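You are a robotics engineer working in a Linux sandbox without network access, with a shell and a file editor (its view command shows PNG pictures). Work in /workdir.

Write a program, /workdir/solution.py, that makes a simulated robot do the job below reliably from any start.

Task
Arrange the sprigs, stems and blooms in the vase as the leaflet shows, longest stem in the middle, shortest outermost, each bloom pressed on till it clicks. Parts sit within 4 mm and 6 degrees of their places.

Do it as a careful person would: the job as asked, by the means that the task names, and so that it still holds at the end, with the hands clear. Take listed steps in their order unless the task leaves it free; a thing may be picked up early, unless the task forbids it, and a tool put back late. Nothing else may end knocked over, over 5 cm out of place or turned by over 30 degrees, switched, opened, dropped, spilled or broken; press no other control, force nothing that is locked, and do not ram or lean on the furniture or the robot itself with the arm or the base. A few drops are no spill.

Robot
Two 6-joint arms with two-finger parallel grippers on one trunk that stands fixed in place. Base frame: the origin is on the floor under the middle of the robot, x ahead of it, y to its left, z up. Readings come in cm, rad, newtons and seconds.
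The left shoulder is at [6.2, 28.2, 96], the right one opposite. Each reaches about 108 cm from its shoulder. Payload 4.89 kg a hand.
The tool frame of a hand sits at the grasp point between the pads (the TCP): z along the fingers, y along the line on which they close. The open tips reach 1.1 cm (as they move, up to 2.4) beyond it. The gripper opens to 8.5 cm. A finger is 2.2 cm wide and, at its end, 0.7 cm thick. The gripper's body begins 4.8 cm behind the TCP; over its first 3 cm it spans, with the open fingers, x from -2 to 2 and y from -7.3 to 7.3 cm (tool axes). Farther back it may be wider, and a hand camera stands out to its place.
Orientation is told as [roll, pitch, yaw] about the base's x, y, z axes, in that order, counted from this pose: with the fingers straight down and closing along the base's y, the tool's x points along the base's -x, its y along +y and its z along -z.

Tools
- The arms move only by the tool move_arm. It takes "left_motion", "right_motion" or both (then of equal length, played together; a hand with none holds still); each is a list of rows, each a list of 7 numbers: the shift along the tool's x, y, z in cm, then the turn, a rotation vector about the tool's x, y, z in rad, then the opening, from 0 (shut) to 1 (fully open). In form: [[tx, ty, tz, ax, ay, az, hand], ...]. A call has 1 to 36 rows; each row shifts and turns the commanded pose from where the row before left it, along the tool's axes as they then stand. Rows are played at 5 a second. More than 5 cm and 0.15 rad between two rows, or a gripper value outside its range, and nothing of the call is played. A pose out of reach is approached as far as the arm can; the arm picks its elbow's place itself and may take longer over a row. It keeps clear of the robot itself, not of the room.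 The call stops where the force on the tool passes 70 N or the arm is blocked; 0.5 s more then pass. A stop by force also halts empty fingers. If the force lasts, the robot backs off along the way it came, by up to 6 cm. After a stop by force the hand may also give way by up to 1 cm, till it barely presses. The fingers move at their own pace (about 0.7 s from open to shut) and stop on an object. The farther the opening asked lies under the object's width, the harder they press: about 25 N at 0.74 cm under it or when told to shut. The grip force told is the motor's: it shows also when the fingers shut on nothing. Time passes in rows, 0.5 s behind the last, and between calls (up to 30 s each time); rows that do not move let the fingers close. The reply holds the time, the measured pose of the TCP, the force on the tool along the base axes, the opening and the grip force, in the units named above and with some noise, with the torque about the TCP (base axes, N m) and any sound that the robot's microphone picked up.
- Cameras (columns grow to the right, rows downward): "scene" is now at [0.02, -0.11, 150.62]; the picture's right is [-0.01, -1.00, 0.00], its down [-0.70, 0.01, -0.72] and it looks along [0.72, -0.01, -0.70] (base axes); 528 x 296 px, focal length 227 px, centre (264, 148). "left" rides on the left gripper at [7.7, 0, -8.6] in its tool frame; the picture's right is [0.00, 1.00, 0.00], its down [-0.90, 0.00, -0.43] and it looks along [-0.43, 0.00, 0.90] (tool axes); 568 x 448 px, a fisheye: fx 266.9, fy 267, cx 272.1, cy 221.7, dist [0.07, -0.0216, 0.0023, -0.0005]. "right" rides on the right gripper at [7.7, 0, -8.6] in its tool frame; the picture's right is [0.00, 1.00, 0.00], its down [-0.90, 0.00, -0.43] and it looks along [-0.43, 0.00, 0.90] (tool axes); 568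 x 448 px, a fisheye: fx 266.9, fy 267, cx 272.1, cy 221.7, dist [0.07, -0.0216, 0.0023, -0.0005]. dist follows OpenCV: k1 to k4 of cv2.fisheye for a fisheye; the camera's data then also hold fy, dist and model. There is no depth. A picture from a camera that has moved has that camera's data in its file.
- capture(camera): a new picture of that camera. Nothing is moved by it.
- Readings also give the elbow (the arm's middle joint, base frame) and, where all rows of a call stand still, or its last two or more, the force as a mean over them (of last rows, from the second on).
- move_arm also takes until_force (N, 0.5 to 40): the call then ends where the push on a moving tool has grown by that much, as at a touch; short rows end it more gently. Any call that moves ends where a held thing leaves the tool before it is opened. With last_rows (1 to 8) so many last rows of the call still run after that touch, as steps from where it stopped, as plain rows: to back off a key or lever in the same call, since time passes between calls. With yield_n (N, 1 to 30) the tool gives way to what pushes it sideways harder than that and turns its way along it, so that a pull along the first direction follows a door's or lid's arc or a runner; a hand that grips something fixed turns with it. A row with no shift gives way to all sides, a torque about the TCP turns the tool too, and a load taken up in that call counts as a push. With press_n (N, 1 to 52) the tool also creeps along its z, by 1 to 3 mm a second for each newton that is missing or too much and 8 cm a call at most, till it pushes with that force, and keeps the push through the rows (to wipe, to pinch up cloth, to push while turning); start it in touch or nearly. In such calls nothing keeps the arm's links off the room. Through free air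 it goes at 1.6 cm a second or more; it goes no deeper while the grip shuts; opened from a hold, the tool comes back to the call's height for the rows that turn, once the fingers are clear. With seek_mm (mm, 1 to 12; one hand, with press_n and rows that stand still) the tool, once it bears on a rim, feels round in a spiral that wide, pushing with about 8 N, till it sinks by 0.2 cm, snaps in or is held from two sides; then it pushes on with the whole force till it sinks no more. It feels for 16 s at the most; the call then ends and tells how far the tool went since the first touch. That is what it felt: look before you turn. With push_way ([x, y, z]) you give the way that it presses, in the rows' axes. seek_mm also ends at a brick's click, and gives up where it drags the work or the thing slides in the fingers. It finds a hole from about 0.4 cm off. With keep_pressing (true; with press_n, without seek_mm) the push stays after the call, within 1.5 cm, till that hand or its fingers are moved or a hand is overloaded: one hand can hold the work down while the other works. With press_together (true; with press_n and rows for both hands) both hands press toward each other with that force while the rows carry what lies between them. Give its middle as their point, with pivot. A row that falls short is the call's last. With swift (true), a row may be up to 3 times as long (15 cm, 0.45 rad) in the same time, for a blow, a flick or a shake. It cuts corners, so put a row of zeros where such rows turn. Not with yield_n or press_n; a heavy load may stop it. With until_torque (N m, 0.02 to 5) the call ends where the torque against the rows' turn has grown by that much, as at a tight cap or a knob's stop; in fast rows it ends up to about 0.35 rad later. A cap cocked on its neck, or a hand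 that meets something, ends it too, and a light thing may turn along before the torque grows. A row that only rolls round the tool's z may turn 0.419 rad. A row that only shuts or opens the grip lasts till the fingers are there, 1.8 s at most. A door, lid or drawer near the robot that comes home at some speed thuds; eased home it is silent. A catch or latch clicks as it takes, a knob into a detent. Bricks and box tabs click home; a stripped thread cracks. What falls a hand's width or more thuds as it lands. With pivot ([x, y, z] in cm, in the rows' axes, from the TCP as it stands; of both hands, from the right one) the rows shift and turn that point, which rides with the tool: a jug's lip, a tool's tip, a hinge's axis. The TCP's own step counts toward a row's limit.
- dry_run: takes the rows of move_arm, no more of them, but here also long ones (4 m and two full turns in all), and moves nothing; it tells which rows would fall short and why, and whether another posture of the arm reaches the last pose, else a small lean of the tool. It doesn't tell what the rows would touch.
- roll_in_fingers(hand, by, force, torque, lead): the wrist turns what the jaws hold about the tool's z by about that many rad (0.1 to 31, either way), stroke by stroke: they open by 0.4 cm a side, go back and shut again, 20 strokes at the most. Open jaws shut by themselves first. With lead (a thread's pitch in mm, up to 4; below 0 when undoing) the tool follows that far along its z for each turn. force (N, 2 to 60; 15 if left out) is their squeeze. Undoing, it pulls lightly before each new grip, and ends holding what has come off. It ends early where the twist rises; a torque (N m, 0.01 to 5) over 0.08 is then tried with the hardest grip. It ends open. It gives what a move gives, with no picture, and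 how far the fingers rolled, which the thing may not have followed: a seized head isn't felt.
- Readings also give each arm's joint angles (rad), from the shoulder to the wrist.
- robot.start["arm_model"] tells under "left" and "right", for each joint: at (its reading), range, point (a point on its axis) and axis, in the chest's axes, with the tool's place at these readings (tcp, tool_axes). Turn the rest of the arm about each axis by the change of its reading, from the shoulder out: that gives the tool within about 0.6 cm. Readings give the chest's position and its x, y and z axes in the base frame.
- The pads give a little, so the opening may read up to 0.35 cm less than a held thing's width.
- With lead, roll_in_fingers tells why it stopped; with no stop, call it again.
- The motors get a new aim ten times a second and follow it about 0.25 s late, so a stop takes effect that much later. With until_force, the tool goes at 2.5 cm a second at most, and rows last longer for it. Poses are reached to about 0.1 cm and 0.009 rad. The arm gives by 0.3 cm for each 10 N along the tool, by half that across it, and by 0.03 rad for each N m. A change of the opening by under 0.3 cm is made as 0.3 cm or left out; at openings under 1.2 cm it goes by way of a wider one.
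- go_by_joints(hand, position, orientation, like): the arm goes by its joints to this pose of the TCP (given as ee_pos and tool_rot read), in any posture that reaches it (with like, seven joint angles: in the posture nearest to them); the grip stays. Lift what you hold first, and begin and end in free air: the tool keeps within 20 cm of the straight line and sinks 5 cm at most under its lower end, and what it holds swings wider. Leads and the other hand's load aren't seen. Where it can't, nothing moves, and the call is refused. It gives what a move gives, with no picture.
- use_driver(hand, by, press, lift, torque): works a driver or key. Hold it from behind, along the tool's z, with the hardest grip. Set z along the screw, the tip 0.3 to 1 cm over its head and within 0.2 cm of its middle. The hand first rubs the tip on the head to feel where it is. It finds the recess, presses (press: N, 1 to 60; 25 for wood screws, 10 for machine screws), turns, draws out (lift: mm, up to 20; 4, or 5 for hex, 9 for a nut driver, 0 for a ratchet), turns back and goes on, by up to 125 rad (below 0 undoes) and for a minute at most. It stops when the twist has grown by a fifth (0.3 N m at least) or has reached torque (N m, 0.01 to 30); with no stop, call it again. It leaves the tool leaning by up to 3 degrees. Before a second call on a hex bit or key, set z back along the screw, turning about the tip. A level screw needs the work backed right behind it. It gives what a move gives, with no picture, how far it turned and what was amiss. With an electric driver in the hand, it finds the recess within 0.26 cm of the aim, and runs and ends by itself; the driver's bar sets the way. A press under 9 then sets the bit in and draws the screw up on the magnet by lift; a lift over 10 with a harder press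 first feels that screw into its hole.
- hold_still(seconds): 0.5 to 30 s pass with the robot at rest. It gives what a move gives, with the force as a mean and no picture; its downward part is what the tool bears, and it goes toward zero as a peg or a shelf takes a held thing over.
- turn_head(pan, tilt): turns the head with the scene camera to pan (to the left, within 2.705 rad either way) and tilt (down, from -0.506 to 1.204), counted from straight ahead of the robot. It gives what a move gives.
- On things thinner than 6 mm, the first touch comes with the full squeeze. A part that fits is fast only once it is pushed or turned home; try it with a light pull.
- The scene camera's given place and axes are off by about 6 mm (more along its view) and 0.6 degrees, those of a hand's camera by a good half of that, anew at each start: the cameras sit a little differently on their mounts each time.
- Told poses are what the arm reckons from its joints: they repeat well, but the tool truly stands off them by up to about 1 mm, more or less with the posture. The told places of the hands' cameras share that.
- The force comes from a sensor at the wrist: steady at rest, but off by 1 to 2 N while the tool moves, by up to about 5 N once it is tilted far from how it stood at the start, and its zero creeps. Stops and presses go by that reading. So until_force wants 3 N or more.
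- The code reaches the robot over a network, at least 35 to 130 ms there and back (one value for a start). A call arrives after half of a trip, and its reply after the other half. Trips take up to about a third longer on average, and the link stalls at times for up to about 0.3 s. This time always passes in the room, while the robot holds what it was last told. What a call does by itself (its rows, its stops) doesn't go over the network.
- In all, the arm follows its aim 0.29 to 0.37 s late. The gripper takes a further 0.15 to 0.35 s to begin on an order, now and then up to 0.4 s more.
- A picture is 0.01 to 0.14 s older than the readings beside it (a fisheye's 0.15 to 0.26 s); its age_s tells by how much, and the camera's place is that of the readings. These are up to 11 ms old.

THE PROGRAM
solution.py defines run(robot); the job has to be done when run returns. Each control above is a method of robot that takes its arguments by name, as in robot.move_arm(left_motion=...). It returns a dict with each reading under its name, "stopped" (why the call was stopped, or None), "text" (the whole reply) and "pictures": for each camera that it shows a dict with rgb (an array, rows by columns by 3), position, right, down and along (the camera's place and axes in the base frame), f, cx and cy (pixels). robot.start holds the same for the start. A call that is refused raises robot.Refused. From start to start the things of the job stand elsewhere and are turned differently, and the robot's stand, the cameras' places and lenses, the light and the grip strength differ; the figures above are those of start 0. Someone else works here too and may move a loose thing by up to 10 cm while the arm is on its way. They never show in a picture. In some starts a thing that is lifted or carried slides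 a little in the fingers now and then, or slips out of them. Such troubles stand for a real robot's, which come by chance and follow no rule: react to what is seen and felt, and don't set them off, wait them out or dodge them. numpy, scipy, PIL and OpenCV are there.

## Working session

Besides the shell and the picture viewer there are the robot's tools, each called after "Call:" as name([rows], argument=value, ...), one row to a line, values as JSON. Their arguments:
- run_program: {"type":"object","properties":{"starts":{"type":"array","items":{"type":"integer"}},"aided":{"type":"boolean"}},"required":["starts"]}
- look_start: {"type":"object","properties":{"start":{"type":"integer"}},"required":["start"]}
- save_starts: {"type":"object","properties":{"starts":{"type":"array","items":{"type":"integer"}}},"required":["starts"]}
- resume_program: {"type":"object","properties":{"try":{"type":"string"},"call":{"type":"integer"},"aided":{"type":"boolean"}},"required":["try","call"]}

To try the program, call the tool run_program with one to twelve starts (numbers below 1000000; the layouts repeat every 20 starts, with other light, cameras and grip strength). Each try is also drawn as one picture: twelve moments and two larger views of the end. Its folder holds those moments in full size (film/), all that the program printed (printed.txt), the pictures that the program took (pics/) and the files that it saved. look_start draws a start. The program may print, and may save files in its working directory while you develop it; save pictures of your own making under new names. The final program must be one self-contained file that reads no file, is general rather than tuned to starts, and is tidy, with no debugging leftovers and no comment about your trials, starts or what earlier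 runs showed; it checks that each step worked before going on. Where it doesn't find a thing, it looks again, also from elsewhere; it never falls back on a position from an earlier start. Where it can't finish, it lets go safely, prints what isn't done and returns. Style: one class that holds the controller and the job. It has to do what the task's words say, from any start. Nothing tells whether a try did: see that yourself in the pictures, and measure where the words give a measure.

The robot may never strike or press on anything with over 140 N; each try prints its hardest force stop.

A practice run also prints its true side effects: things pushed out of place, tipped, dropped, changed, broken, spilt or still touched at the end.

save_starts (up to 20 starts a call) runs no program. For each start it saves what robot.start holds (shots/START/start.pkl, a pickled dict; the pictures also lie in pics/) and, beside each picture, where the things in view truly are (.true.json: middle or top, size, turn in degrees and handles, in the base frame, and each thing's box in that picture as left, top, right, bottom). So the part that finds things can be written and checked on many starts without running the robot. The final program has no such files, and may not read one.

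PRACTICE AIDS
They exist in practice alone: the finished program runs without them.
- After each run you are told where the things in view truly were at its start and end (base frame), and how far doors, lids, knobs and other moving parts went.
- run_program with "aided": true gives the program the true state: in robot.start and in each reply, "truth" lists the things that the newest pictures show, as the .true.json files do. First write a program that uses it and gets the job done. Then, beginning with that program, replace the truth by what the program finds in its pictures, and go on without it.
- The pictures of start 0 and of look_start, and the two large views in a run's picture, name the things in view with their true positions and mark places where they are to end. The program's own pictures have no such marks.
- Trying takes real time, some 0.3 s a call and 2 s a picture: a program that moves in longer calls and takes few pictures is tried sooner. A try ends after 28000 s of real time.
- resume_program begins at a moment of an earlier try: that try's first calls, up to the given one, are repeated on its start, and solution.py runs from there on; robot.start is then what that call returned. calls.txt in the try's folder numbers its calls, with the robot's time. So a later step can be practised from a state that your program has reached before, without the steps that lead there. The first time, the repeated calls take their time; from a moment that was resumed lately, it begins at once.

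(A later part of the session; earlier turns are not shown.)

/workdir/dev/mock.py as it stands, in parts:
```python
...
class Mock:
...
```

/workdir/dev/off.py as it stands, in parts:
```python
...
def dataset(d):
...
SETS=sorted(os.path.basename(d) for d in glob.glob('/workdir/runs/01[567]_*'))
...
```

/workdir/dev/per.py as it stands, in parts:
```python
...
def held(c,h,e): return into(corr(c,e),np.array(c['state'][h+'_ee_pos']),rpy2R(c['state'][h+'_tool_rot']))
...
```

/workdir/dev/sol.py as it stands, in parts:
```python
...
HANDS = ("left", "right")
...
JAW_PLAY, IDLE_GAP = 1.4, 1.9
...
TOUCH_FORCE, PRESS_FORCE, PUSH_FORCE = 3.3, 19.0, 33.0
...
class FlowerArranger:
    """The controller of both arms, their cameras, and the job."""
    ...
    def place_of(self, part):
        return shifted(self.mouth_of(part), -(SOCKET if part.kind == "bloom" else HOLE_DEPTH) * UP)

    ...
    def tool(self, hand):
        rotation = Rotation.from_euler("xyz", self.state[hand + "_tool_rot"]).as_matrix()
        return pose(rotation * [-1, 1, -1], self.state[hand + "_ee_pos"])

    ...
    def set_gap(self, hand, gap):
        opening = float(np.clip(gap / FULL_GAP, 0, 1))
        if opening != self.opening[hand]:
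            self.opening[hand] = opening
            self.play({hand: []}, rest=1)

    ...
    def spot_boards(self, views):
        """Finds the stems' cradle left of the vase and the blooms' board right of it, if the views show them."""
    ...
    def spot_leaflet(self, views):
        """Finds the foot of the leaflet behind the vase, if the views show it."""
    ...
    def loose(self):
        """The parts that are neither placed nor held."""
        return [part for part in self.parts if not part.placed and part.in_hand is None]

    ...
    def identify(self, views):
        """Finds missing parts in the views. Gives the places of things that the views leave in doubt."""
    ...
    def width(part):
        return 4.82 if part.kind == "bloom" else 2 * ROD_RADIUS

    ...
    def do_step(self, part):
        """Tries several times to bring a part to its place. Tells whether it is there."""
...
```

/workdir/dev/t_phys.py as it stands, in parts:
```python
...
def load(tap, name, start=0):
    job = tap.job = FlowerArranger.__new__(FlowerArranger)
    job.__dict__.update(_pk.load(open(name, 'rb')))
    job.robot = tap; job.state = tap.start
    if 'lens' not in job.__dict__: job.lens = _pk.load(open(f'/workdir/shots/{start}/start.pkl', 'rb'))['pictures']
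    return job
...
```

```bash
        self.slide(hand, tool, 1.0, until_force=7)
        if np.linalg.norm((self.tool(hand) - tool)[:3, 3]) < 0.6:
            self.set_gap(hand, 0)
            if self.fingers_on(hand, part):
                return True
            self.set_gap(hand, self.width(part) + JAW_PLAY)
        self.withdraw(hand)
        return False

    def withdraw(self, hand):
        self.slide(hand, self.backed(self.tool(hand), APPROACH), 1.2)

    def release(self, hand):
        """Opens a hand a little. Its part's place is unknown afterwards."""
        part = self.held[hand]
        self.set_gap(hand, self.width(part) + JAW_PLAY / 2)
        part.last_seen = carry(self.frame_held(hand), part.length / 2 * UP)
        self.held[hand] = part.in_hand = None

    def pick(self, part):
        """Picks up a part, or a like one that lies better. Gives the hand that has it, or None."""
        alike = [other for other in self.loose() if other.name == part.name and other.frame is not None]
        alike.sort(key=lambda other: -carry(other.frame, other.length * UP)[2])
        for other in alike:
            part.frame, other.frame = other.frame, part.frame
            cost, hand, tool = self.plan_pick(part)
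            log('PLAN', part.name, part.frame[:3, 3], part.frame[:3, 2], cost, hand, tool[:3, 3], tool[:3, 2])
            if np.isfinite(cost):
                break
            part.frame, other.frame = other.frame, part.frame
        else:
            return None
        self.set_gap(hand, self.width(part) + JAW_PLAY)
        if not self.bring(hand, self.inverse(hand, self.backed(tool, APPROACH))[0]) or self.forget_moved([self.take(hand)]):
            return None
        frame, part.frame = part.frame, None
        part.last_seen = carry(frame, part.length / 2 * UP)
        if not self.close_on(hand, part, tool):
            return None
        part.in_hand, self.held[hand] = np.linalg.inv(self.tool(hand)) @ frame, part
        self.slide(hand, shifted(self.tool(hand), LIFT * UP), 1.2)
        return hand

    def sight_points(self, part, frame):
        """The points of a held part that a camera has to see to measure it."""
        top = {"sprig": STALK, "stem": 6.0, "bloom": 1.0}[part.kind]
        return carry(frame, np.outer(np.linspace(0, top, 5), UP))

    def hand_over(self, giver):
        """Passes a part to the other hand, in a grip with which that hand can put it."""
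        part, taker = self.held[giver], OTHER[giver]
        relative, costs = self.takings(part, part.in_hand, part.grips, part.put_costs[taker])
        place = self.meeting_place(giver, part, relative, costs) if len(costs) else None
        if place is None or not self.bring(giver, place):
            return False
        frame = self.frame_held(giver)
        points = carry(frame, np.outer(np.linspace(0, STALK if part.kind == "sprig" else part.length, 8), UP))
        views = self.look(taker, points, 2, (-10, 15, 40, 65), (15, 21), axis=frame[:3, 2])
        frame = self.measure(views, part, self.frame_held(giver))
        log('   hand-over', self.frame_held(giver)[:3, 2:].T.ravel(), None if frame is None else frame[:3, 2:].T.ravel())
        if frame is not None:
            part.in_hand = np.linalg.inv(self.tool(giver)) @ frame
            relative, costs = self.takings(part, part.in_hand, part.grips, part.put_costs[taker])
        if not self.holds(giver) or not len(costs):
            return False
        opened, tools = self.width(part) + JAW_PLAY, self.tool(giver) @ relative
        costs = costs + self.stage_costs(taker, part, [(self.backed(tools, back), opened, 1, 2) for back in (0, APPROACH)])
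        live = np.isfinite(costs)
        arms = self.arm_balls(taker, self.inverse(taker, tools[live])), self.arm_balls(giver, self.joints(giver))
        costs[live] += np.where(np.minimum(self.between(arms[0][:, :14], arms[1]), self.between(arms[0], arms[1][:, :14])) > MARGIN, 0, np.inf)
        tool = tools[costs.argmin()]
        self.set_gap(taker, opened)
        if not (np.isfinite(costs.min()) and self.travel({taker: self.inverse(taker, self.backed(tool, APPROACH))[0]})
                and self.close_on(taker, part, tool)):
            return False
        in_hand = np.linalg.inv(self.tool(taker)) @ self.frame_held(giver)
        self.set_gap(giver, opened)
        part.in_hand, self.held[giver], self.held[taker] = in_hand, None, part
        self.withdraw(giver)
        self.set_gap(giver, IDLE_GAP)
        return True

    def lay_down(self, hand):
        """Lays a held part on a free spot of the table."""
        part, options = self.held[hand], []
        for _ in range(150):
            heading = turn(self.random.uniform(0, 2 * np.pi) * UP) @ AHEAD
            axis = unit(heading + {"sprig": 0.2, "stem": 0.0, "bloom": self.random.choice([0.8, 99])}[part.kind] * UP)
            frame = line_frame(np.r_[self.random.uniform([65, -35], [100, 45]), self.table + 0.7], axis)
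            balls = self.part_balls(part, frame)
            if self.over_table(balls).min() > 2 and self.from_things(balls[None] + [0, 0, 2, 2.0])[0] > -0.3:
                tools = self.around(frame, part.in_hand[None])[0]
                costs = self.stage_costs(hand, part, [(shifted(tools, rise * UP), self.width(part) + JAW_PLAY, 0.1, 0.4)
                                                      for rise in (0, LIFT)])
                options.append((costs.min(), tools[costs.argmin()]))
        for cost, tool in sorted(options, key=lambda option: option[0])[:5]:
            if np.isfinite(cost) and self.holds(hand) and self.bring(hand, self.inverse(hand, shifted(tool, LIFT * UP))[0]):
                self.slide(hand, shifted(tool, -0.5 * UP), 0.5, until_force=5)
                break
        if self.held[hand]:
            self.release(hand)
            self.withdraw(hand)

    # ---------------------------------------------------------------- putting

    def hover(self, hand, avoided):
        """Brings a held part over its place, with the tool turned away from the avoided poses if it can."""
        part = self.held[hand]
        tools, costs = (array[0] for array in self.put_costs(hand, part, part.in_hand[None], self.mouth_of(part), 48))
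        joints = self.inverse(hand, shifted(tools, HOVER * UP))
        costs += 0.1 * np.nan_to_num(np.abs(joints - self.joints(hand)).max(1))
        for tool in avoided:
            costs += 3 * (Rotation.from_matrix(tools[:, :3, :3] @ tool[:3, :3].T).magnitude() < 0.7)
        log('HOVER', hand, costs.min())
        return bool(np.isfinite(costs.min())) and self.bring(hand, joints[costs.argmin()])

    def aim(self, hand):
        """Measures a hovering part and its place in the same views. Gives the frame of the mouth, or None."""
        part = self.held[hand]
        mouth, views = self.mouth_of(part), []
        if part.kind == "bloom":
            stem, elevations = self.stem_of(part), (-8, 5, 18)
            points = carry(mouth, np.outer([-3, -2, -1], UP))
        else:
            stem, elevations = None, (20, 32, 45)
            points = carry(mouth, 0.6 * np.array([AHEAD, -AHEAD, LEFT, -LEFT]))
        points = np.vstack([points, self.sight_points(part, self.frame_held(hand))])
        for count in (2, 2):
            views += self.look(OTHER[hand], points, count, elevations, (12, 16, 21), axis=UP, without=[stem], apart=1.1, beside=views)
            if not self.holds(hand) or len(views) < 2:
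                return None
            if stem:
                frame = self.measure_bloom(views, part.name, self.frame_held(hand), neck_needed=True)
                pin = self.align_rod(views, stem.frame, (stem.length - 6.5, stem.length - PIN - 0.2), [(stem.length - PIN, -1)], stem.length - PIN)
                mouth = None if pin is None else pin @ pose(position=stem.length * UP)
            else:
                frame = self.align_rod(views, self.frame_held(hand), (0.3, 6.0), [(0.0, 1)], 0.0)
                mouth = self.mouth_of(part) if self.refine_vase(views, part.hole) else None
            log('AIM', len(views), 'expected', self.frame_held(hand)[:3, 2:].T.ravel(), 'seen', None if frame is None else frame[:3, 2:].T.ravel(),
                'mouth', self.mouth_of(part)[:3, 3], None if mouth is None else mouth[:3, 2:].T.ravel())
            if frame is not None and mouth is not None:
                part.in_hand = np.linalg.inv(self.tool(hand)) @ frame
                if stem:
                    stem.frame = pin
                return self.mouth_of(part) if not stem else mouth
        if mouth is None:
            self.slide(hand, shifted(self.tool(hand), 2 * LIFT * UP))
            self.follow_vase(self.look_over(self.vase[:3, 3], 12))
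        return None

    def lined_up(self, hand, frame):
        """The tool's pose that gives the held part a frame's foot and axis with the least turn."""
        now = self.frame_held(hand)
        return pose(swing(now[:3, 2], frame[:3, 2]) @ now[:3, :3], frame[:3, 3]) @ np.linalg.inv(self.held[hand].in_hand)

    def enter(self, hand, mouth):
        """Lowers a part into its hole or onto its pin, feeling round if it meets the rim. Tells whether it is in."""
        part, axis = self.held[hand], mouth[:3, 2]
        tool = self.lined_up(hand, mouth)
        if angle(self.frame_held(hand)[:3, 2], axis) > 0.25 or not np.isfinite(
                self.put_costs(hand, part, part.in_hand[None], tool @ part.in_hand, 1)[1].min()):
            return False
        self.park(OTHER[hand])
        if not self.holds(hand) or not self.slide(hand, shifted(tool, HOVER * axis), 0.7):
            return False
        spacing, step, deepest = (0.13, 0.08, 1.15) if part.kind == "bloom" else (0.22, 0.15, 0.8)
        offsets = np.vstack([np.zeros(3), turn(np.outer([0, 3, 1, 4, 2, 5], np.pi / 3 * UP))[:, :, 0]]) * spacing
        for offset in offsets:
            if not self.settle(hand, shifted(tool, offset + 0.35 * axis)):
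                break
            free = self.slide(hand, shifted(self.tool(hand), -(self.height_over(hand, mouth) + deepest) * axis), step, until_force=TOUCH_FORCE)
            depth = -self.height_over(hand, mouth)
            log('   ENTER', offset, free, round(depth, 2))
            if not self.holds(hand):
                return False
            if part.kind == "bloom" and not free and depth > 0.33:
                return True
            if part.kind != "bloom" and depth > 0.5:
                self.slide(hand, shifted(self.tool(hand), (depth - STROKES[part.kind]) * axis), 0.3, until_force=6)
                if self.height_over(hand, mouth) < -1.6:
                    return True
            self.slide(hand, shifted(self.tool(hand), (0.35 - self.height_over(hand, mouth)) * axis), 0.4)
            if depth > 0.5:
                break
        self.slide(hand, shifted(self.tool(hand), HOVER * axis), 0.7)
        return False

    def height_over(self, hand, mouth):
        return (self.frame_held(hand) - mouth)[:3, 3] @ mouth[:3, 2]

    def press(self, hand):
        """Sets the stem upright under the held bloom and presses the bloom on."""
        stem = self.stem_of(self.held[hand]).frame
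        upright = pose(swing(stem[:3, 2], UP) @ stem[:3, :3], stem[:3, 3])
        self.slide(hand, upright @ np.linalg.inv(stem) @ self.tool(hand), 0.2, rest=1)
        self.slide(hand, shifted(self.tool(hand), -1.6 * UP), 0.1, until_force=PRESS_FORCE)

    def push_home(self, hand, part):
        """Pushes a bloom that sits on its pin home with the shut fingers."""
        views = self.look(hand, self.sight_points(part, part.frame) + CUP_MIDDLE * UP, 2, (30, 50), (16, 21), without=[part])
        frame = self.measure_bloom(views, part.name, part.frame)
        if frame is None:
            return
        top = pose(position=carry(frame, CUP_MIDDLE * UP) + (part.length - CUP_MIDDLE + self.tip_reach(0)) * UP)
        tools = self.around(top, pose(np.diag([-1.0, 1, -1]))[None])[0]
        costs = self.stage_costs(hand, part, [(shifted(tools, rise * UP), 0.0, 0.1, 1.0) for rise in (-1, 3)])
        tool = tools[costs.argmin()]
        self.set_gap(hand, 0)
        if np.isfinite(costs.min()) and self.bring(hand, self.inverse(hand, shifted(tool, 3 * UP))[0]):
            self.slide(hand, shifted(tool, 0.6 * UP), 0.5, until_force=5)
            self.slide(hand, shifted(self.tool(hand), -3.4 * UP), 0.1, until_force=PUSH_FORCE)
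            self.withdraw(hand)
        self.set_gap(hand, IDLE_GAP)

    def finish(self, hand):
        """Presses a bloom home, lets go of the part, and checks that it stays in its place."""
        part, self.clicked = self.held[hand], False
        if part.kind == "bloom":
            self.press(hand)
        self.release(hand)
        self.withdraw(hand)
        part.placed, part.frame = True, self.place_of(part)
        share = self.agreement([self.take(hand)], part, part.frame, LEAN)
        self.set_gap(hand, IDLE_GAP)
        log('   FINISH', part.name, self.clicked, share)
        if not share > 0.8:
            self.inspect([part])
        for _ in range(2):
            if part.placed and part.kind == "bloom" and not self.clicked:
                self.push_home(hand, part)
        part.clicked = self.clicked

    def deliver(self, hand):
        """Brings a held part to its place, by way of the other hand if need be."""
        avoided = []
        for _ in range(9):
            if not self.holds(hand):
                return
            if not self.hover(hand, avoided):
                if self.holds(hand) and self.hand_over(hand):
                    hand, avoided = OTHER[hand], []
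            elif (mouth := self.aim(hand)) is None:
                avoided.append(self.tool(hand))
            elif self.enter(hand, mouth):
                return self.finish(hand)
        if self.holds(hand):
            self.lay_down(hand)

    # ---------------------------------------------------------------- the job

    def inspect(self, parts):
        """Looks at placed parts from several sides, and takes those that aren't there for lost."""
        points = np.array([carry(part.frame, (part.length - 2.5) * UP) for part in parts])
        views = []
        for hand in HANDS:
            self.park(OTHER[hand])
            views += self.look(hand, points, 2, (20, 35, 50), (20, 27), axis=UP, without=self.parts, beside=views)
        for part in parts:
            share = self.agreement(views, part, self.place_of(part), LEAN)
            log('   INSPECT', part.name, share)
            if share < 0.6:
                part.placed, part.last_seen, part.frame = False, part.frame[:3, 3], None

    def do_step(self, part):
        """Tries several times to bring a part to its place. Tells whether it is there."""
        for attempt in range(8):
            if part.placed:
                break
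            lost = [other for other in self.loose() if other.frame is None and other.last_seen is not None]
            if lost or part.frame is None:
                self.search([other.last_seen for other in lost[:2]])
                for other in lost:
                    other.last_seen = None
            hand = self.pick(part)
            if hand:
                self.deliver(hand)
            for hand in HANDS:
                self.set_gap(hand, IDLE_GAP)
        return part.placed

    def run(self):
        if self.explore():
            for _ in range(2):
                finished = all(self.do_step(part) for part in self.parts)
                if any(part.placed for part in self.parts):
                    self.inspect([part for part in self.parts if part.placed])
                if not finished or all(part.placed for part in self.parts):
                    break
        for hand in HANDS:
            self.park(hand)
        undone = [f"{part.name} {part.kind} " + ("didn't click" if part.placed else "isn't in its place")
                  for part in self.parts if not part.placed or (part.kind == "bloom" and not part.clicked)]
        print("Not done: " + "; ".join(undone) if undone else "All parts are in their places.")


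E
cat > src/99_run.py <<'E'
def run(robot):
    FlowerArranger(robot).run()
E
python3 - <<'E'
def sub(f,a,b,c=1):
    f='/workdir/src/'+f; s=open(f).read(); assert a in s,(f,a); open(f,'w').write(s.replace(a,b,c))
sub('00_head.py',"HOLE_DEPTH, SOCKET = 4.0, 0.8\n","HOLE_DEPTH, SOCKET = 4.0, 0.8\nLEAN = 0.06  # how far a stem can lean in its hole\n")
s=open('/workdir/src/30_cam.py').read()
i=s.index("    def look(")
s=s[:i]+'''    def look(self, hand, points, count, elevations, ranges, axis=None, without=(), apart=0.9, beside=()):
        """Pictures of the points from several sides, or sides of an axis, other than those of the views beside."""
        joints, eyes, seen = self.viewpoints(hand, points, elevations, ranges, without)
        middle = points.mean(0)
        cost = 6 * (1 - seen) + 0.05 * np.linalg.norm(eyes - middle, axis=1) + self.strain(joints)
        cost += self.random.uniform(0, 0.3, len(cost))
        flatten = np.eye(3)
        if axis is not None:
            cost += 2 * (unit(eyes - middle) @ axis) ** 2
            flatten -= np.outer(axis, axis)
        sights, views = unit((eyes - middle) @ flatten), []
        for _ in range(count + 4):
            if len(views) == count or not np.isfinite(cost).any():
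                break
            total = cost + 0.5 * np.abs(joints - self.joints(hand)).max(1)
            for view in [*beside, *views]:
                sine = np.linalg.norm(np.cross(sights, unit((view.frame[:3, 3] - middle) @ flatten)), axis=1)
                total += 6 * np.maximum(apart - np.arcsin(sine.clip(0, 1)), 0)
            best = total.argmin()
            if self.travel({hand: joints[best]}, rest=2):
                views.append(self.take(hand))
                cost += np.maximum(1 - np.abs(joints[:, 5] - joints[best, 5]), 0) * (count > 3)
            cost[np.abs(joints - joints[best]).max(1) < 0.3] = np.inf
        return views

'''
open('/workdir/src/30_cam.py','w').write(s)
s=open('/workdir/src/40_vase.py').read().replace("\n\n\n    def find_vase","\n\n    def find_vase").rstrip()+"\n\n"
open('/workdir/src/40_vase.py','w').write(s)
E
cat > dev/t2.py <<'E'

def run(robot):
    t0 = _tm.time(); c0 = _tm.process_time()
    tap = Tap(robot); job = tap.job = FlowerArranger(tap)
    step = job.do_step
    def do_step(part):
        if not part.placed:
            log('STEP', part.name, part.hole, 'call', tap.n, 'cpu', round(_tm.process_time() - c0))
            save(job, f'job{tap.n:03d}.pkl')
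        return step(part)
    job.do_step = do_step
    job.run()
    print('real', round(_tm.time() - t0), 'cpu', round(_tm.process_time() - c0), 'sim', job.state['time'], 'calls', tap.n)
E
cat >> dev/dbg.py <<'E'
def save(job, name):
    _pk.dump({k: v for k, v in job.__dict__.items() if k not in ('robot', 'state', 'do_step')}, open(name, 'wb'))
E
sed -i "s/^from sol import \*/from sol import *\nimport sol; sol.log=lambda *a: None/" dev/off.py
dev/build.sh dev/dbg.py dev/t2.py; wc -l solution.py
```

```text
1734 solution.py
```

```bash
cd /workdir; cat > dev/rm.py <<'E'
# rm.py SETNUM... : whole job on the kinematic mock, parts as detected in the survey set
import sys; sys.path.insert(0,'/workdir/dev')
from off import *
import sol, mock
V='v' in sys.argv
sol.log=lambda *a: print(*a) if V or a[0] in('PLAN','HOVER') and 'q' not in sys.argv else None
for d in SETS:
    if d[-2:] not in sys.argv[1:]: continue
    n=int(d[-2:]); old,g=dataset(d); vs=g['calib']+g['survey']
    m=mock.Mock(n,FlowerArranger); job=FlowerArranger(m)
    job.vase,job.table,job.lens_fix=old.vase,old.table,old.lens_fix
    f=f'/tmp/p_{d}.pkl'
    if not os.path.exists(f):
        job.spot_boards(vs); job.spot_leaflet(vs); job.identify(vs+sum([v for k,v in g.items() if isinstance(k,tuple)],[]))
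        pickle.dump((job.boards,job.leaflet,[p.frame for p in job.parts]),open(f,'wb'))
    job.boards,job.leaflet,fr=pickle.load(open(f,'rb')); job.unexplored=0
    for p,F in zip(job.parts,fr): p.frame=F
    job.measure=lambda v,p,F:F if len(v)>1 else None
    job.measure_bloom=lambda v,c,F,**k:F
    job.align_rod=lambda v,F,*a:F
    job.refine_vase=lambda *a:True
    job.agreement=lambda *a:1.0
    job.fingers_on=lambda *a:True
    job.search=lambda *a:print('SEARCH')
    job.make_view=lambda hand,pic:SimpleNamespace(frame=job.tool(hand)@job.mount[hand])
    mv=m.move_arm
    def move(**kw):
        r=mv(**kw)
        for h in HANDS:
            if h+'_motion' in kw:
                if job.held[h] and job.opening[h]==0: r[h+'_finger_gap']=job.width(job.held[h])
                if kw.get('until_force')==TOUCH_FORCE and job.held[h].kind=='bloom': r['stopped']='x'
        if kw.get('until_force')==PRESS_FORCE: r['text']='heard: snap'
        return r
    m.move_arm=move
    for name in ('route','hand_over','aim','enter','meeting_place','lay_down'):
        def wrap(f=getattr(job,name),name=name):
            def w(*a,**k):
                t=time.time(); r=f(*a,**k); job.cnt[name]=job.cnt.get(name,0)+1
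                if r is None or r is False: job.cnt[name+'_FAIL']=job.cnt.get(name+'_FAIL',0)+1
                return r
            return w
        setattr(job,name,wrap())
    print('=====',d,'vase',job.vase[:2,3],round(np.degrees(np.arctan2(job.vase[1,0],job.vase[0,0]))))
    for h in HANDS: job.set_gap(h,IDLE_GAP)
    for p in job.parts:
        job.cnt={}; t0=time.time(); s0=job.state['time']
        if p.frame is None and not any(o.frame is not None and o.name==p.name for o in job.loose()):
            p.placed,p.frame=True,job.place_of(p); print(p.name,'not detected'); continue
        ok=job.do_step(p)
        print(f"{p.name:7}",ok,'cpu',round(time.time()-t0),'sim',round(job.state['time']-s0),job.cnt,flush=True)
        if not ok:
            for h in HANDS: job.held[h]=None
            p.placed,p.frame,p.in_hand=True,job.place_of(p),None
E
python3 dev/rm.py 20 v 2>&1 | cut -c1-220 | head -120
```

```text
   edges 0.73 [83.5  33.5  74.88]
   edges 0.61 [ 77.5  -23.75  74.88]
   edges 0.6 [98.8   0.8  74.18]
   bloom 0.071 [0, 0, 0] (np.float64(0.049), 207, array([], dtype=float64))
   bloom 0.081 [0, 0, 0, 0] (np.float64(0.065), 256, array([], dtype=float64))
   bloom 0.076 [0, 0, 0, 0, 0, 0, 0] (np.float64(0.068), 267, array([], dtype=float64))
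   bloom 0.068 [0, 0, 0] (np.float64(0.057), 218, array([], dtype=float64))
   bloom 0.006 [3, 3, 3, 3, 0, 0, 0, 3, 3] (np.float64(0.058), 277, array([ 0.05,  0.07, -0.04,  0.01,  0.  , -0.01, -0.01,  0.02,  0.03, -0.1 , -0.08,  0.05,  0.01,  0.01,  0.02, -0.07, -0.09,  0.04]))
    False [-8.1  8. ] [0.11 0.16 0.13 0.11 0.16 0.16 0.17 0.   0.   0.18 0.2  0.18 0.2  0.15 0.17 0.17 0.17 0.18 0.18 0.18 0.2  0.22 0.16 0.   0.   0.19 0.18 0.17 0.17 0.16 0.14 0.13 0.11]
rod [91.46 32.65 76.23] [75.05 34.37 76.23] 16.8 long 1
    False [-6.5  6.7] [0.11 0.2  0.21 0.19 0.24 0.2  0.   0.2  0.23 0.22 0.22 0.22 0.2  0.21 0.21 0.21 0.2  0.21 0.24 0.22 0.23 0.2  0.   0.19 0.22 0.22 0.17]
rod [77.42 43.3  76.23] [91.11 41.59 76.23] 14.1 medium 2
    False [-6.7  6.6] [0.06 0.17 0.17 0.18 0.13 0.   0.18 0.19 0.2  0.2  0.19 0.19 0.18 0.18 0.19 0.2  0.17 0.2  0.21 0.19 0.13 0.   0.21 0.19 0.19 0.18 0.15]
rod [89.07 23.8  76.23] [75.34 25.25 76.23] 14.1 medium 3
    False [-5.1  5.2] [0.11 0.16 0.18 0.2  0.19 0.2  0.21 0.22 0.22 0.23 0.24 0.25 0.31 0.46 0.6  0.73 0.71 0.64 0.53 0.43 0.31]
rod [ 93.66 -15.02  74.43] [84.78 -8.36 74.43] 11.4 sprig 4
    False [-4.1  3.8] [0.12 0.13 0.18 0.16 0.17 0.18 0.22 0.18 0.21 0.31 0.43 0.53 0.73 0.83 0.6  0.38]
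rod [ 85.2  -31.7   76.83] [ 85.2  -31.7   85.83] 9.299999999999999 sprig 5
    False [-5.3  4.9] [0.06 0.13 0.14 0.13 0.15 0.15 0.15 0.15 0.16 0.19 0.18 0.18 0.21 0.38 0.49 0.54 0.54 0.58 0.46 0.37 0.26]
rod [ 82.66 -23.17  75.33] [ 77.01 -13.62  75.33] 11.4 sprig 6
    False [-5.1  5.1] [0.08 0.2  0.16 0.   0.13 0.21 0.19 0.18 0.23 0.24 0.22 0.18 0.22 0.21 0.18 0.23 0.23 0.21 0.18 0.   0.16]
rod [78.62 38.56 76.23] [89.06 37.4  76.23] 10.799999999999999 short 7
    False [-5.1  5.1] [0.07 0.   0.   0.16 0.21 0.2  0.2  0.19 0.18 0.14 0.17 0.14 0.18 0.19 0.21 0.18 0.17 0.   0.   0.2  0.15]
rod [88.18 28.46 76.23] [77.44 29.59 76.23] 11.1 short 8
   found pink [ 77.69 -30.76  74.97] [ 0.02 -0.08  1.  ] (array([ 77.69, -30.76,  74.97]), array([ 0.02, -0.08,  1.  ]), np.float64(0.9879518072289156))
   found red [ 68.66 -22.77  74.89] [0.   0.01 1.  ] (array([ 68.66, -22.77,  74.89]), array([0.  , 0.01, 1.  ]), np.float64(0.9772727272727273))
   found yellow [ 65.65 -13.75  73.92] [-0.   -0.01  1.  ] (array([ 65.65, -13.75,  73.92]), array([-0.  , -0.01,  1.  ]), np.float64(1.0))
   found purple [ 69.9  -31.5   74.93] [ 0.02 -0.06  1.  ] (array([ 69.9 , -31.5 ,  74.93]), array([ 0.02, -0.06,  1.  ]), np.float64(0.9540229885057471))
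   found orange [ 72.02 -10.75  77.52] [-0.02  0.87 -0.49] (array([ 72.02, -10.75,  77.52]), array([-0.02,  0.87, -0.49]), np.float64(0.9393939393939394))
   pin long [0.11 9.64]
   found long [91.45 32.57 76.28] [-0.99  0.11 -0.  ] (array([75.14, 34.43, 76.23]), array([ 0.99, -0.11,  0.  ]), np.float64(0.967741935483871))
   pin medium [7.19 0.16]
   found medium [77.71 43.23 76.23] [ 0.99 -0.11 -0.  ] (array([77.71, 43.21, 76.22]), array([ 0.99, -0.11,  0.  ]), np.float64(1.0))
   pin medium [0.36 6.23]
   found medium [88.91 23.76 76.29] [-0.99  0.11 -0.  ] (array([75.61, 25.3 , 76.28]), array([ 0.99, -0.11,  0.  ]), np.float64(0.9931972789115646))
   found sprig [ 93.2  -14.89  74.41] [-0.79  0.61  0.09] (array([ 93.43, -15.04,  74.31]), array([-0.79,  0.61,  0.11]), np.float64(0.9883720930232558))
   found sprig [ 84.89 -31.63  74.88] [ 0.04 -0.04  1.  ] (array([ 84.83, -31.61,  74.89]), array([ 0.07, -0.05,  1.  ]), np.float64(0.9733333333333334))
   found sprig [ 82.54 -22.97  75.28] [-0.52  0.85  0.09] (array([ 82.59, -23.03,  75.22]), array([-0.52,  0.85,  0.11]), np.float64(0.9939393939393939))
   pin short [8.53 0.11]
   found short [78.67 38.57 76.18] [ 0.99 -0.11  0.  ] (array([78.65, 38.55, 76.22]), array([ 0.99, -0.12,  0.01]), np.float64(1.0))
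   pin short [0.65 7.29]
   found short [87.97 28.41 76.29] [-0.99  0.11 -0.  ] (array([77.62, 29.6 , 76.26]), array([ 0.99, -0.11,  0.  ]), np.float64(1.0))
===== 015_start20 vase [69.28  3.52] -104
PLAN sprig [ 84.83 -31.61  74.89] [ 0.07 -0.05  1.  ] 1.2244497233223786 right [ 85.22 -32.97  80.61] [-0.03  0.89 -0.45]
HOVER right 0.5766768251774333
AIM 2 expected [ 0.    0.    1.   67.15  4.07 81.98] seen [ 0.    0.    1.   67.15  4.07 81.98] mouth [67.15  4.07 80.48] [ 0.    0.    1.   67.15  4.07 80.48]
   ENTER [0. 0. 0.] True 0.8
   FINISH sprig False 1.0
sprig   True cpu 2 sim 31 {'route': 5, 'aim': 1, 'enter': 1}
PLAN sprig [ 82.59 -23.03  75.22] [-0.52  0.85  0.11] 2.4125459474603748 left [ 79.49 -17.98  77.54] [ 0.21 -0.34 -0.92]
HOVER left 0.6416092640821611
AIM 2 expected [-0.    0.    1.   68.65  9.88 81.98] seen [-0.    0.    1.   68.65  9.88 81.98] mouth [68.65  9.88 80.48] [ 0.    0.    1.   68.65  9.88 80.48]
   ENTER [0. 0. 0.] True 0.8
   FINISH sprig False 1.0
sprig   True cpu 2 sim 37 {'route': 6, 'aim': 1, 'enter': 1}
PLAN sprig [ 93.43 -15.04  74.31] [-0.79  0.61  0.11] inf left [ 92.24 -15.44  74.39] [0.14 0.99 0.05]
PLAN sprig [ 93.43 -15.04  74.31] [-0.79  0.61  0.11] inf left [ 92.24 -15.44  74.39] [0.14 0.99 0.05]
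PLAN sprig [ 93.43 -15.04  74.31] [-0.79  0.61  0.11] inf left [ 92.24 -15.44  74.39] [0.14 0.99 0.05]
PLAN sprig [ 93.43 -15.04  74.31] [-0.79  0.61  0.11] inf left [ 92.24 -15.44  74.39] [0.14 0.99 0.05]
PLAN sprig [ 93.43 -15.04  74.31] [-0.79  0.61  0.11] inf left [ 92.24 -15.44  74.39] [0.14 0.99 0.05]
PLAN sprig [ 93.43 -15.04  74.31] [-0.79  0.61  0.11] inf left [ 92.24 -15.44  74.39] [0.14 0.99 0.05]
PLAN sprig [ 93.43 -15.04  74.31] [-0.79  0.61  0.11] inf left [ 92.24 -15.44  74.39] [0.14 0.99 0.05]
PLAN sprig [ 93.43 -15.04  74.31] [-0.79  0.61  0.11] inf left [ 92.24 -15.44  74.39] [0.14 0.99 0.05]
sprig   False cpu 7 sim 0 {}
PLAN short [77.62 29.6  76.26] [ 0.99 -0.11  0.  ] 2.2768555397171597 left [81.24 29.19 78.28] [ 0. -0. -1.]
HOVER left inf
   hand-over [ 0.09 -0.8   0.59 70.96 -9.93 87.29] [ 0.09 -0.8   0.59 70.96 -9.93 87.29]
HOVER right 0.21546507821593508
AIM 2 expected [-0.   -0.    1.   73.02 10.81 81.98] seen [-0.   -0.    1.   73.02 10.81 81.98] mouth [73.02 10.81 80.48] [ 0.    0.    1.   73.02 10.81 80.48]
   ENTER [0. 0. 0.] True 0.8
   FINISH short False 1.0
short   True cpu 4 sim 55 {'route': 10, 'meeting_place': 1, 'hand_over': 1, 'aim': 1, 'enter': 1}
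PLAN short [78.65 38.55 76.22] [ 0.99 -0.12  0.01] 2.276484358521449 left [82.26 38.14 78.25] [ 0.01 -0.   -1.  ]
HOVER left inf
   hand-over [  0.41  -0.76   0.51  70.76 -13.86  87.78] [  0.41  -0.76   0.51  70.76 -13.86  87.78]
HOVER right 0.1875006531888573
AIM 2 expected [ 0.   -0.    1.   69.02 -4.68 81.98] seen [ 0.   -0.    1.   69.02 -4.68 81.98] mouth [69.02 -4.68 80.48] [ 0.    0.    1.   69.02 -4.68 80.48]
   ENTER [0. 0. 0.] True 0.8
   FINISH short False 1.0
short   True cpu 4 sim 63 {'route': 11, 'meeting_place': 1, 'hand_over': 1, 'aim': 1, 'enter': 1}
PLAN pink [ 77.73 -30.95  74.96] [0. 0. 1.] 0.35190557436526726 right [ 77.73 -30.95  78.76] [ 0.  0. -1.]
HOVER right 0.23470450880394686
AIM 2 expected [ 0.   -0.    1.   73.02 10.81 89.28] seen [ 0.   -0.    1.   73.02 10.81 89.28] mouth [73.02 10.81 87.78] [ 0.    0.    1.   73.02 10.81 87.78]
   ENTER [0. 0. 0.] False 1.15
   FINISH pink True 1.0
pink    True cpu 1 sim 39 {'route': 5, 'aim': 1, 'enter': 1}
PLAN red [ 68.67 -22.74  74.89] [0. 0. 1.] 0.27302143225717257 right [ 68.67 -22.74  78.69] [ 0.  0. -1.]
HOVER right 0.12155603165545892
AIM 2 expected [ 0.   -0.    1.   69.02 -4.68 89.28] seen [ 0.   -0.    1.   69.02 -4.68 89.28] mouth [69.02 -4.68 87.78] [ 0.    0.    1.   69.02 -4.68 87.78]
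   ENTER [0. 0. 0.] False 1.15
   FINISH red True 1.0
red     True cpu 5 sim 41 {'route': 5, 'aim': 1, 'enter': 1}
PLAN medium [75.61 25.3  76.28] [ 0.99 -0.11  0.  ] 2.5912673624724625 left [80.72 24.71 78.29] [ 0. -0. -1.]
HOVER left inf
   hand-over [ -0.11  -0.75   0.65  88.36 -13.26  81.79] [ -0.11  -0.75   0.65  88.36 -13.26  81.79]
HOVER right 0.5227590489967663
AIM 2 expected [ 0.    0.    1.   72.02  6.94 81.98] seen [ 0.    0.    1.   72.02  6.94 81.98] mouth [72.02  6.94 80.48] [ 0.    0.    1.   72.02  6.94 80.48]
   ENTER [0. 0. 0.] True 0.8
   FINISH medium False 1.0
medium  True cpu 3 sim 58 {'route': 11, 'meeting_place': 1, 'hand_over': 1, 'aim': 1, 'enter': 1}
PLAN medium [77.71 43.21 76.22] [ 0.99 -0.11  0.  ] 2.6239542205575637 left [82.82 42.62 78.23] [ 0. -0. -1.]
HOVER left inf
   hand-over [ 0.03 -0.94  0.35 83.58 -7.03 82.49] [ 0.03 -0.94  0.35 83.58 -7.03 82.49]
HOVER right 0.5295925429571945
AIM 2 expected [-0.   -0.    1.   70.02 -0.81 81.98] seen [-0.   -0.    1.   70.02 -0.81 81.98] mouth [70.02 -0.81 80.48] [ 0.    0.    1.   70.02 -0.81 80.48]
   ENTER [0. 0. 0.] True 0.8
   FINISH medium False 1.0
medium  True cpu 3 sim 61 {'route': 11, 'meeting_place': 1, 'hand_over': 1, 'aim': 1, 'enter': 1}
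PLAN yellow [ 65.64 -13.77  73.92] [0. 0. 1.] 0.23167692179857563 left [ 65.64 -13.77  77.72] [ 0.  0. -1.]
HOVER left 0.09263597845984034
AIM 2 expected [ 0.    0.    1.   72.02  6.94 92.28] seen [ 0.    0.    1.   72.02  6.94 92.28] mouth [72.02  6.94 90.78] [ 0.    0.    1.   72.02  6.94 90.78]
   ENTER [0. 0. 0.] False 1.15
   FINISH yellow True 1.0
yellow  True cpu 2 sim 45 {'route': 6, 'aim': 1, 'enter': 1}
PLAN purple [ 69.95 -31.64  74.93] [0. 0. 1.] 0.2327614001867977 right [ 69.95 -31.64  78.73] [ 0.  0. -1.]
HOVER right 0.12287749164083625
AIM 2 expected [ 0.   -0.    1.   70.02 -0.81 92.28] seen [ 0.   -0.    1.   70.02 -0.81 92.28] mouth [70.02 -0.81 90.78] [ 0.    0.    1.   70.02 -0.81 90.78]
   ENTER [0. 0. 0.] False 1.15
   FINISH purple True 1.0
purple  True cpu 2 sim 40 {'route': 6, 'aim': 1, 'enter': 1}
```

```bash
cd /workdir && ls && ls src dev && wc -l src/*
```

```text
__pycache__
dev
pics
runs
shots
solution.py
src
start0
dev:
a1.py
a2.py
a3.py
base.py
build.sh
cm.py
dbg.py
e1.py
e2.py
e3.py
e4.py
kin.py
lst.py
m.png
m2.png
mock.py
mont.py
mp.py
off.py
per.py
rm.py
sheet.png
sol.py
t1.py
t2.py
t_phys.py

src:
00_head.py
10_init.py
20_arms.py
30_cam.py
40_vase.py
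45_boards.py
50_rod.py
52_bloom.py
55_parts.py
60_track.py
70_plan.py
80_job.py
99_run.py
  110 src/00_head.py
   66 src/10_init.py
  294 src/20_arms.py
  142 src/30_cam.py
  105 src/40_vase.py
   98 src/45_boards.py
  111 src/50_rod.py
   65 src/52_bloom.py
  115 src/55_parts.py
  136 src/60_track.py
  131 src/70_plan.py
  314 src/80_job.py
    2 src/99_run.py
 1689 total
```

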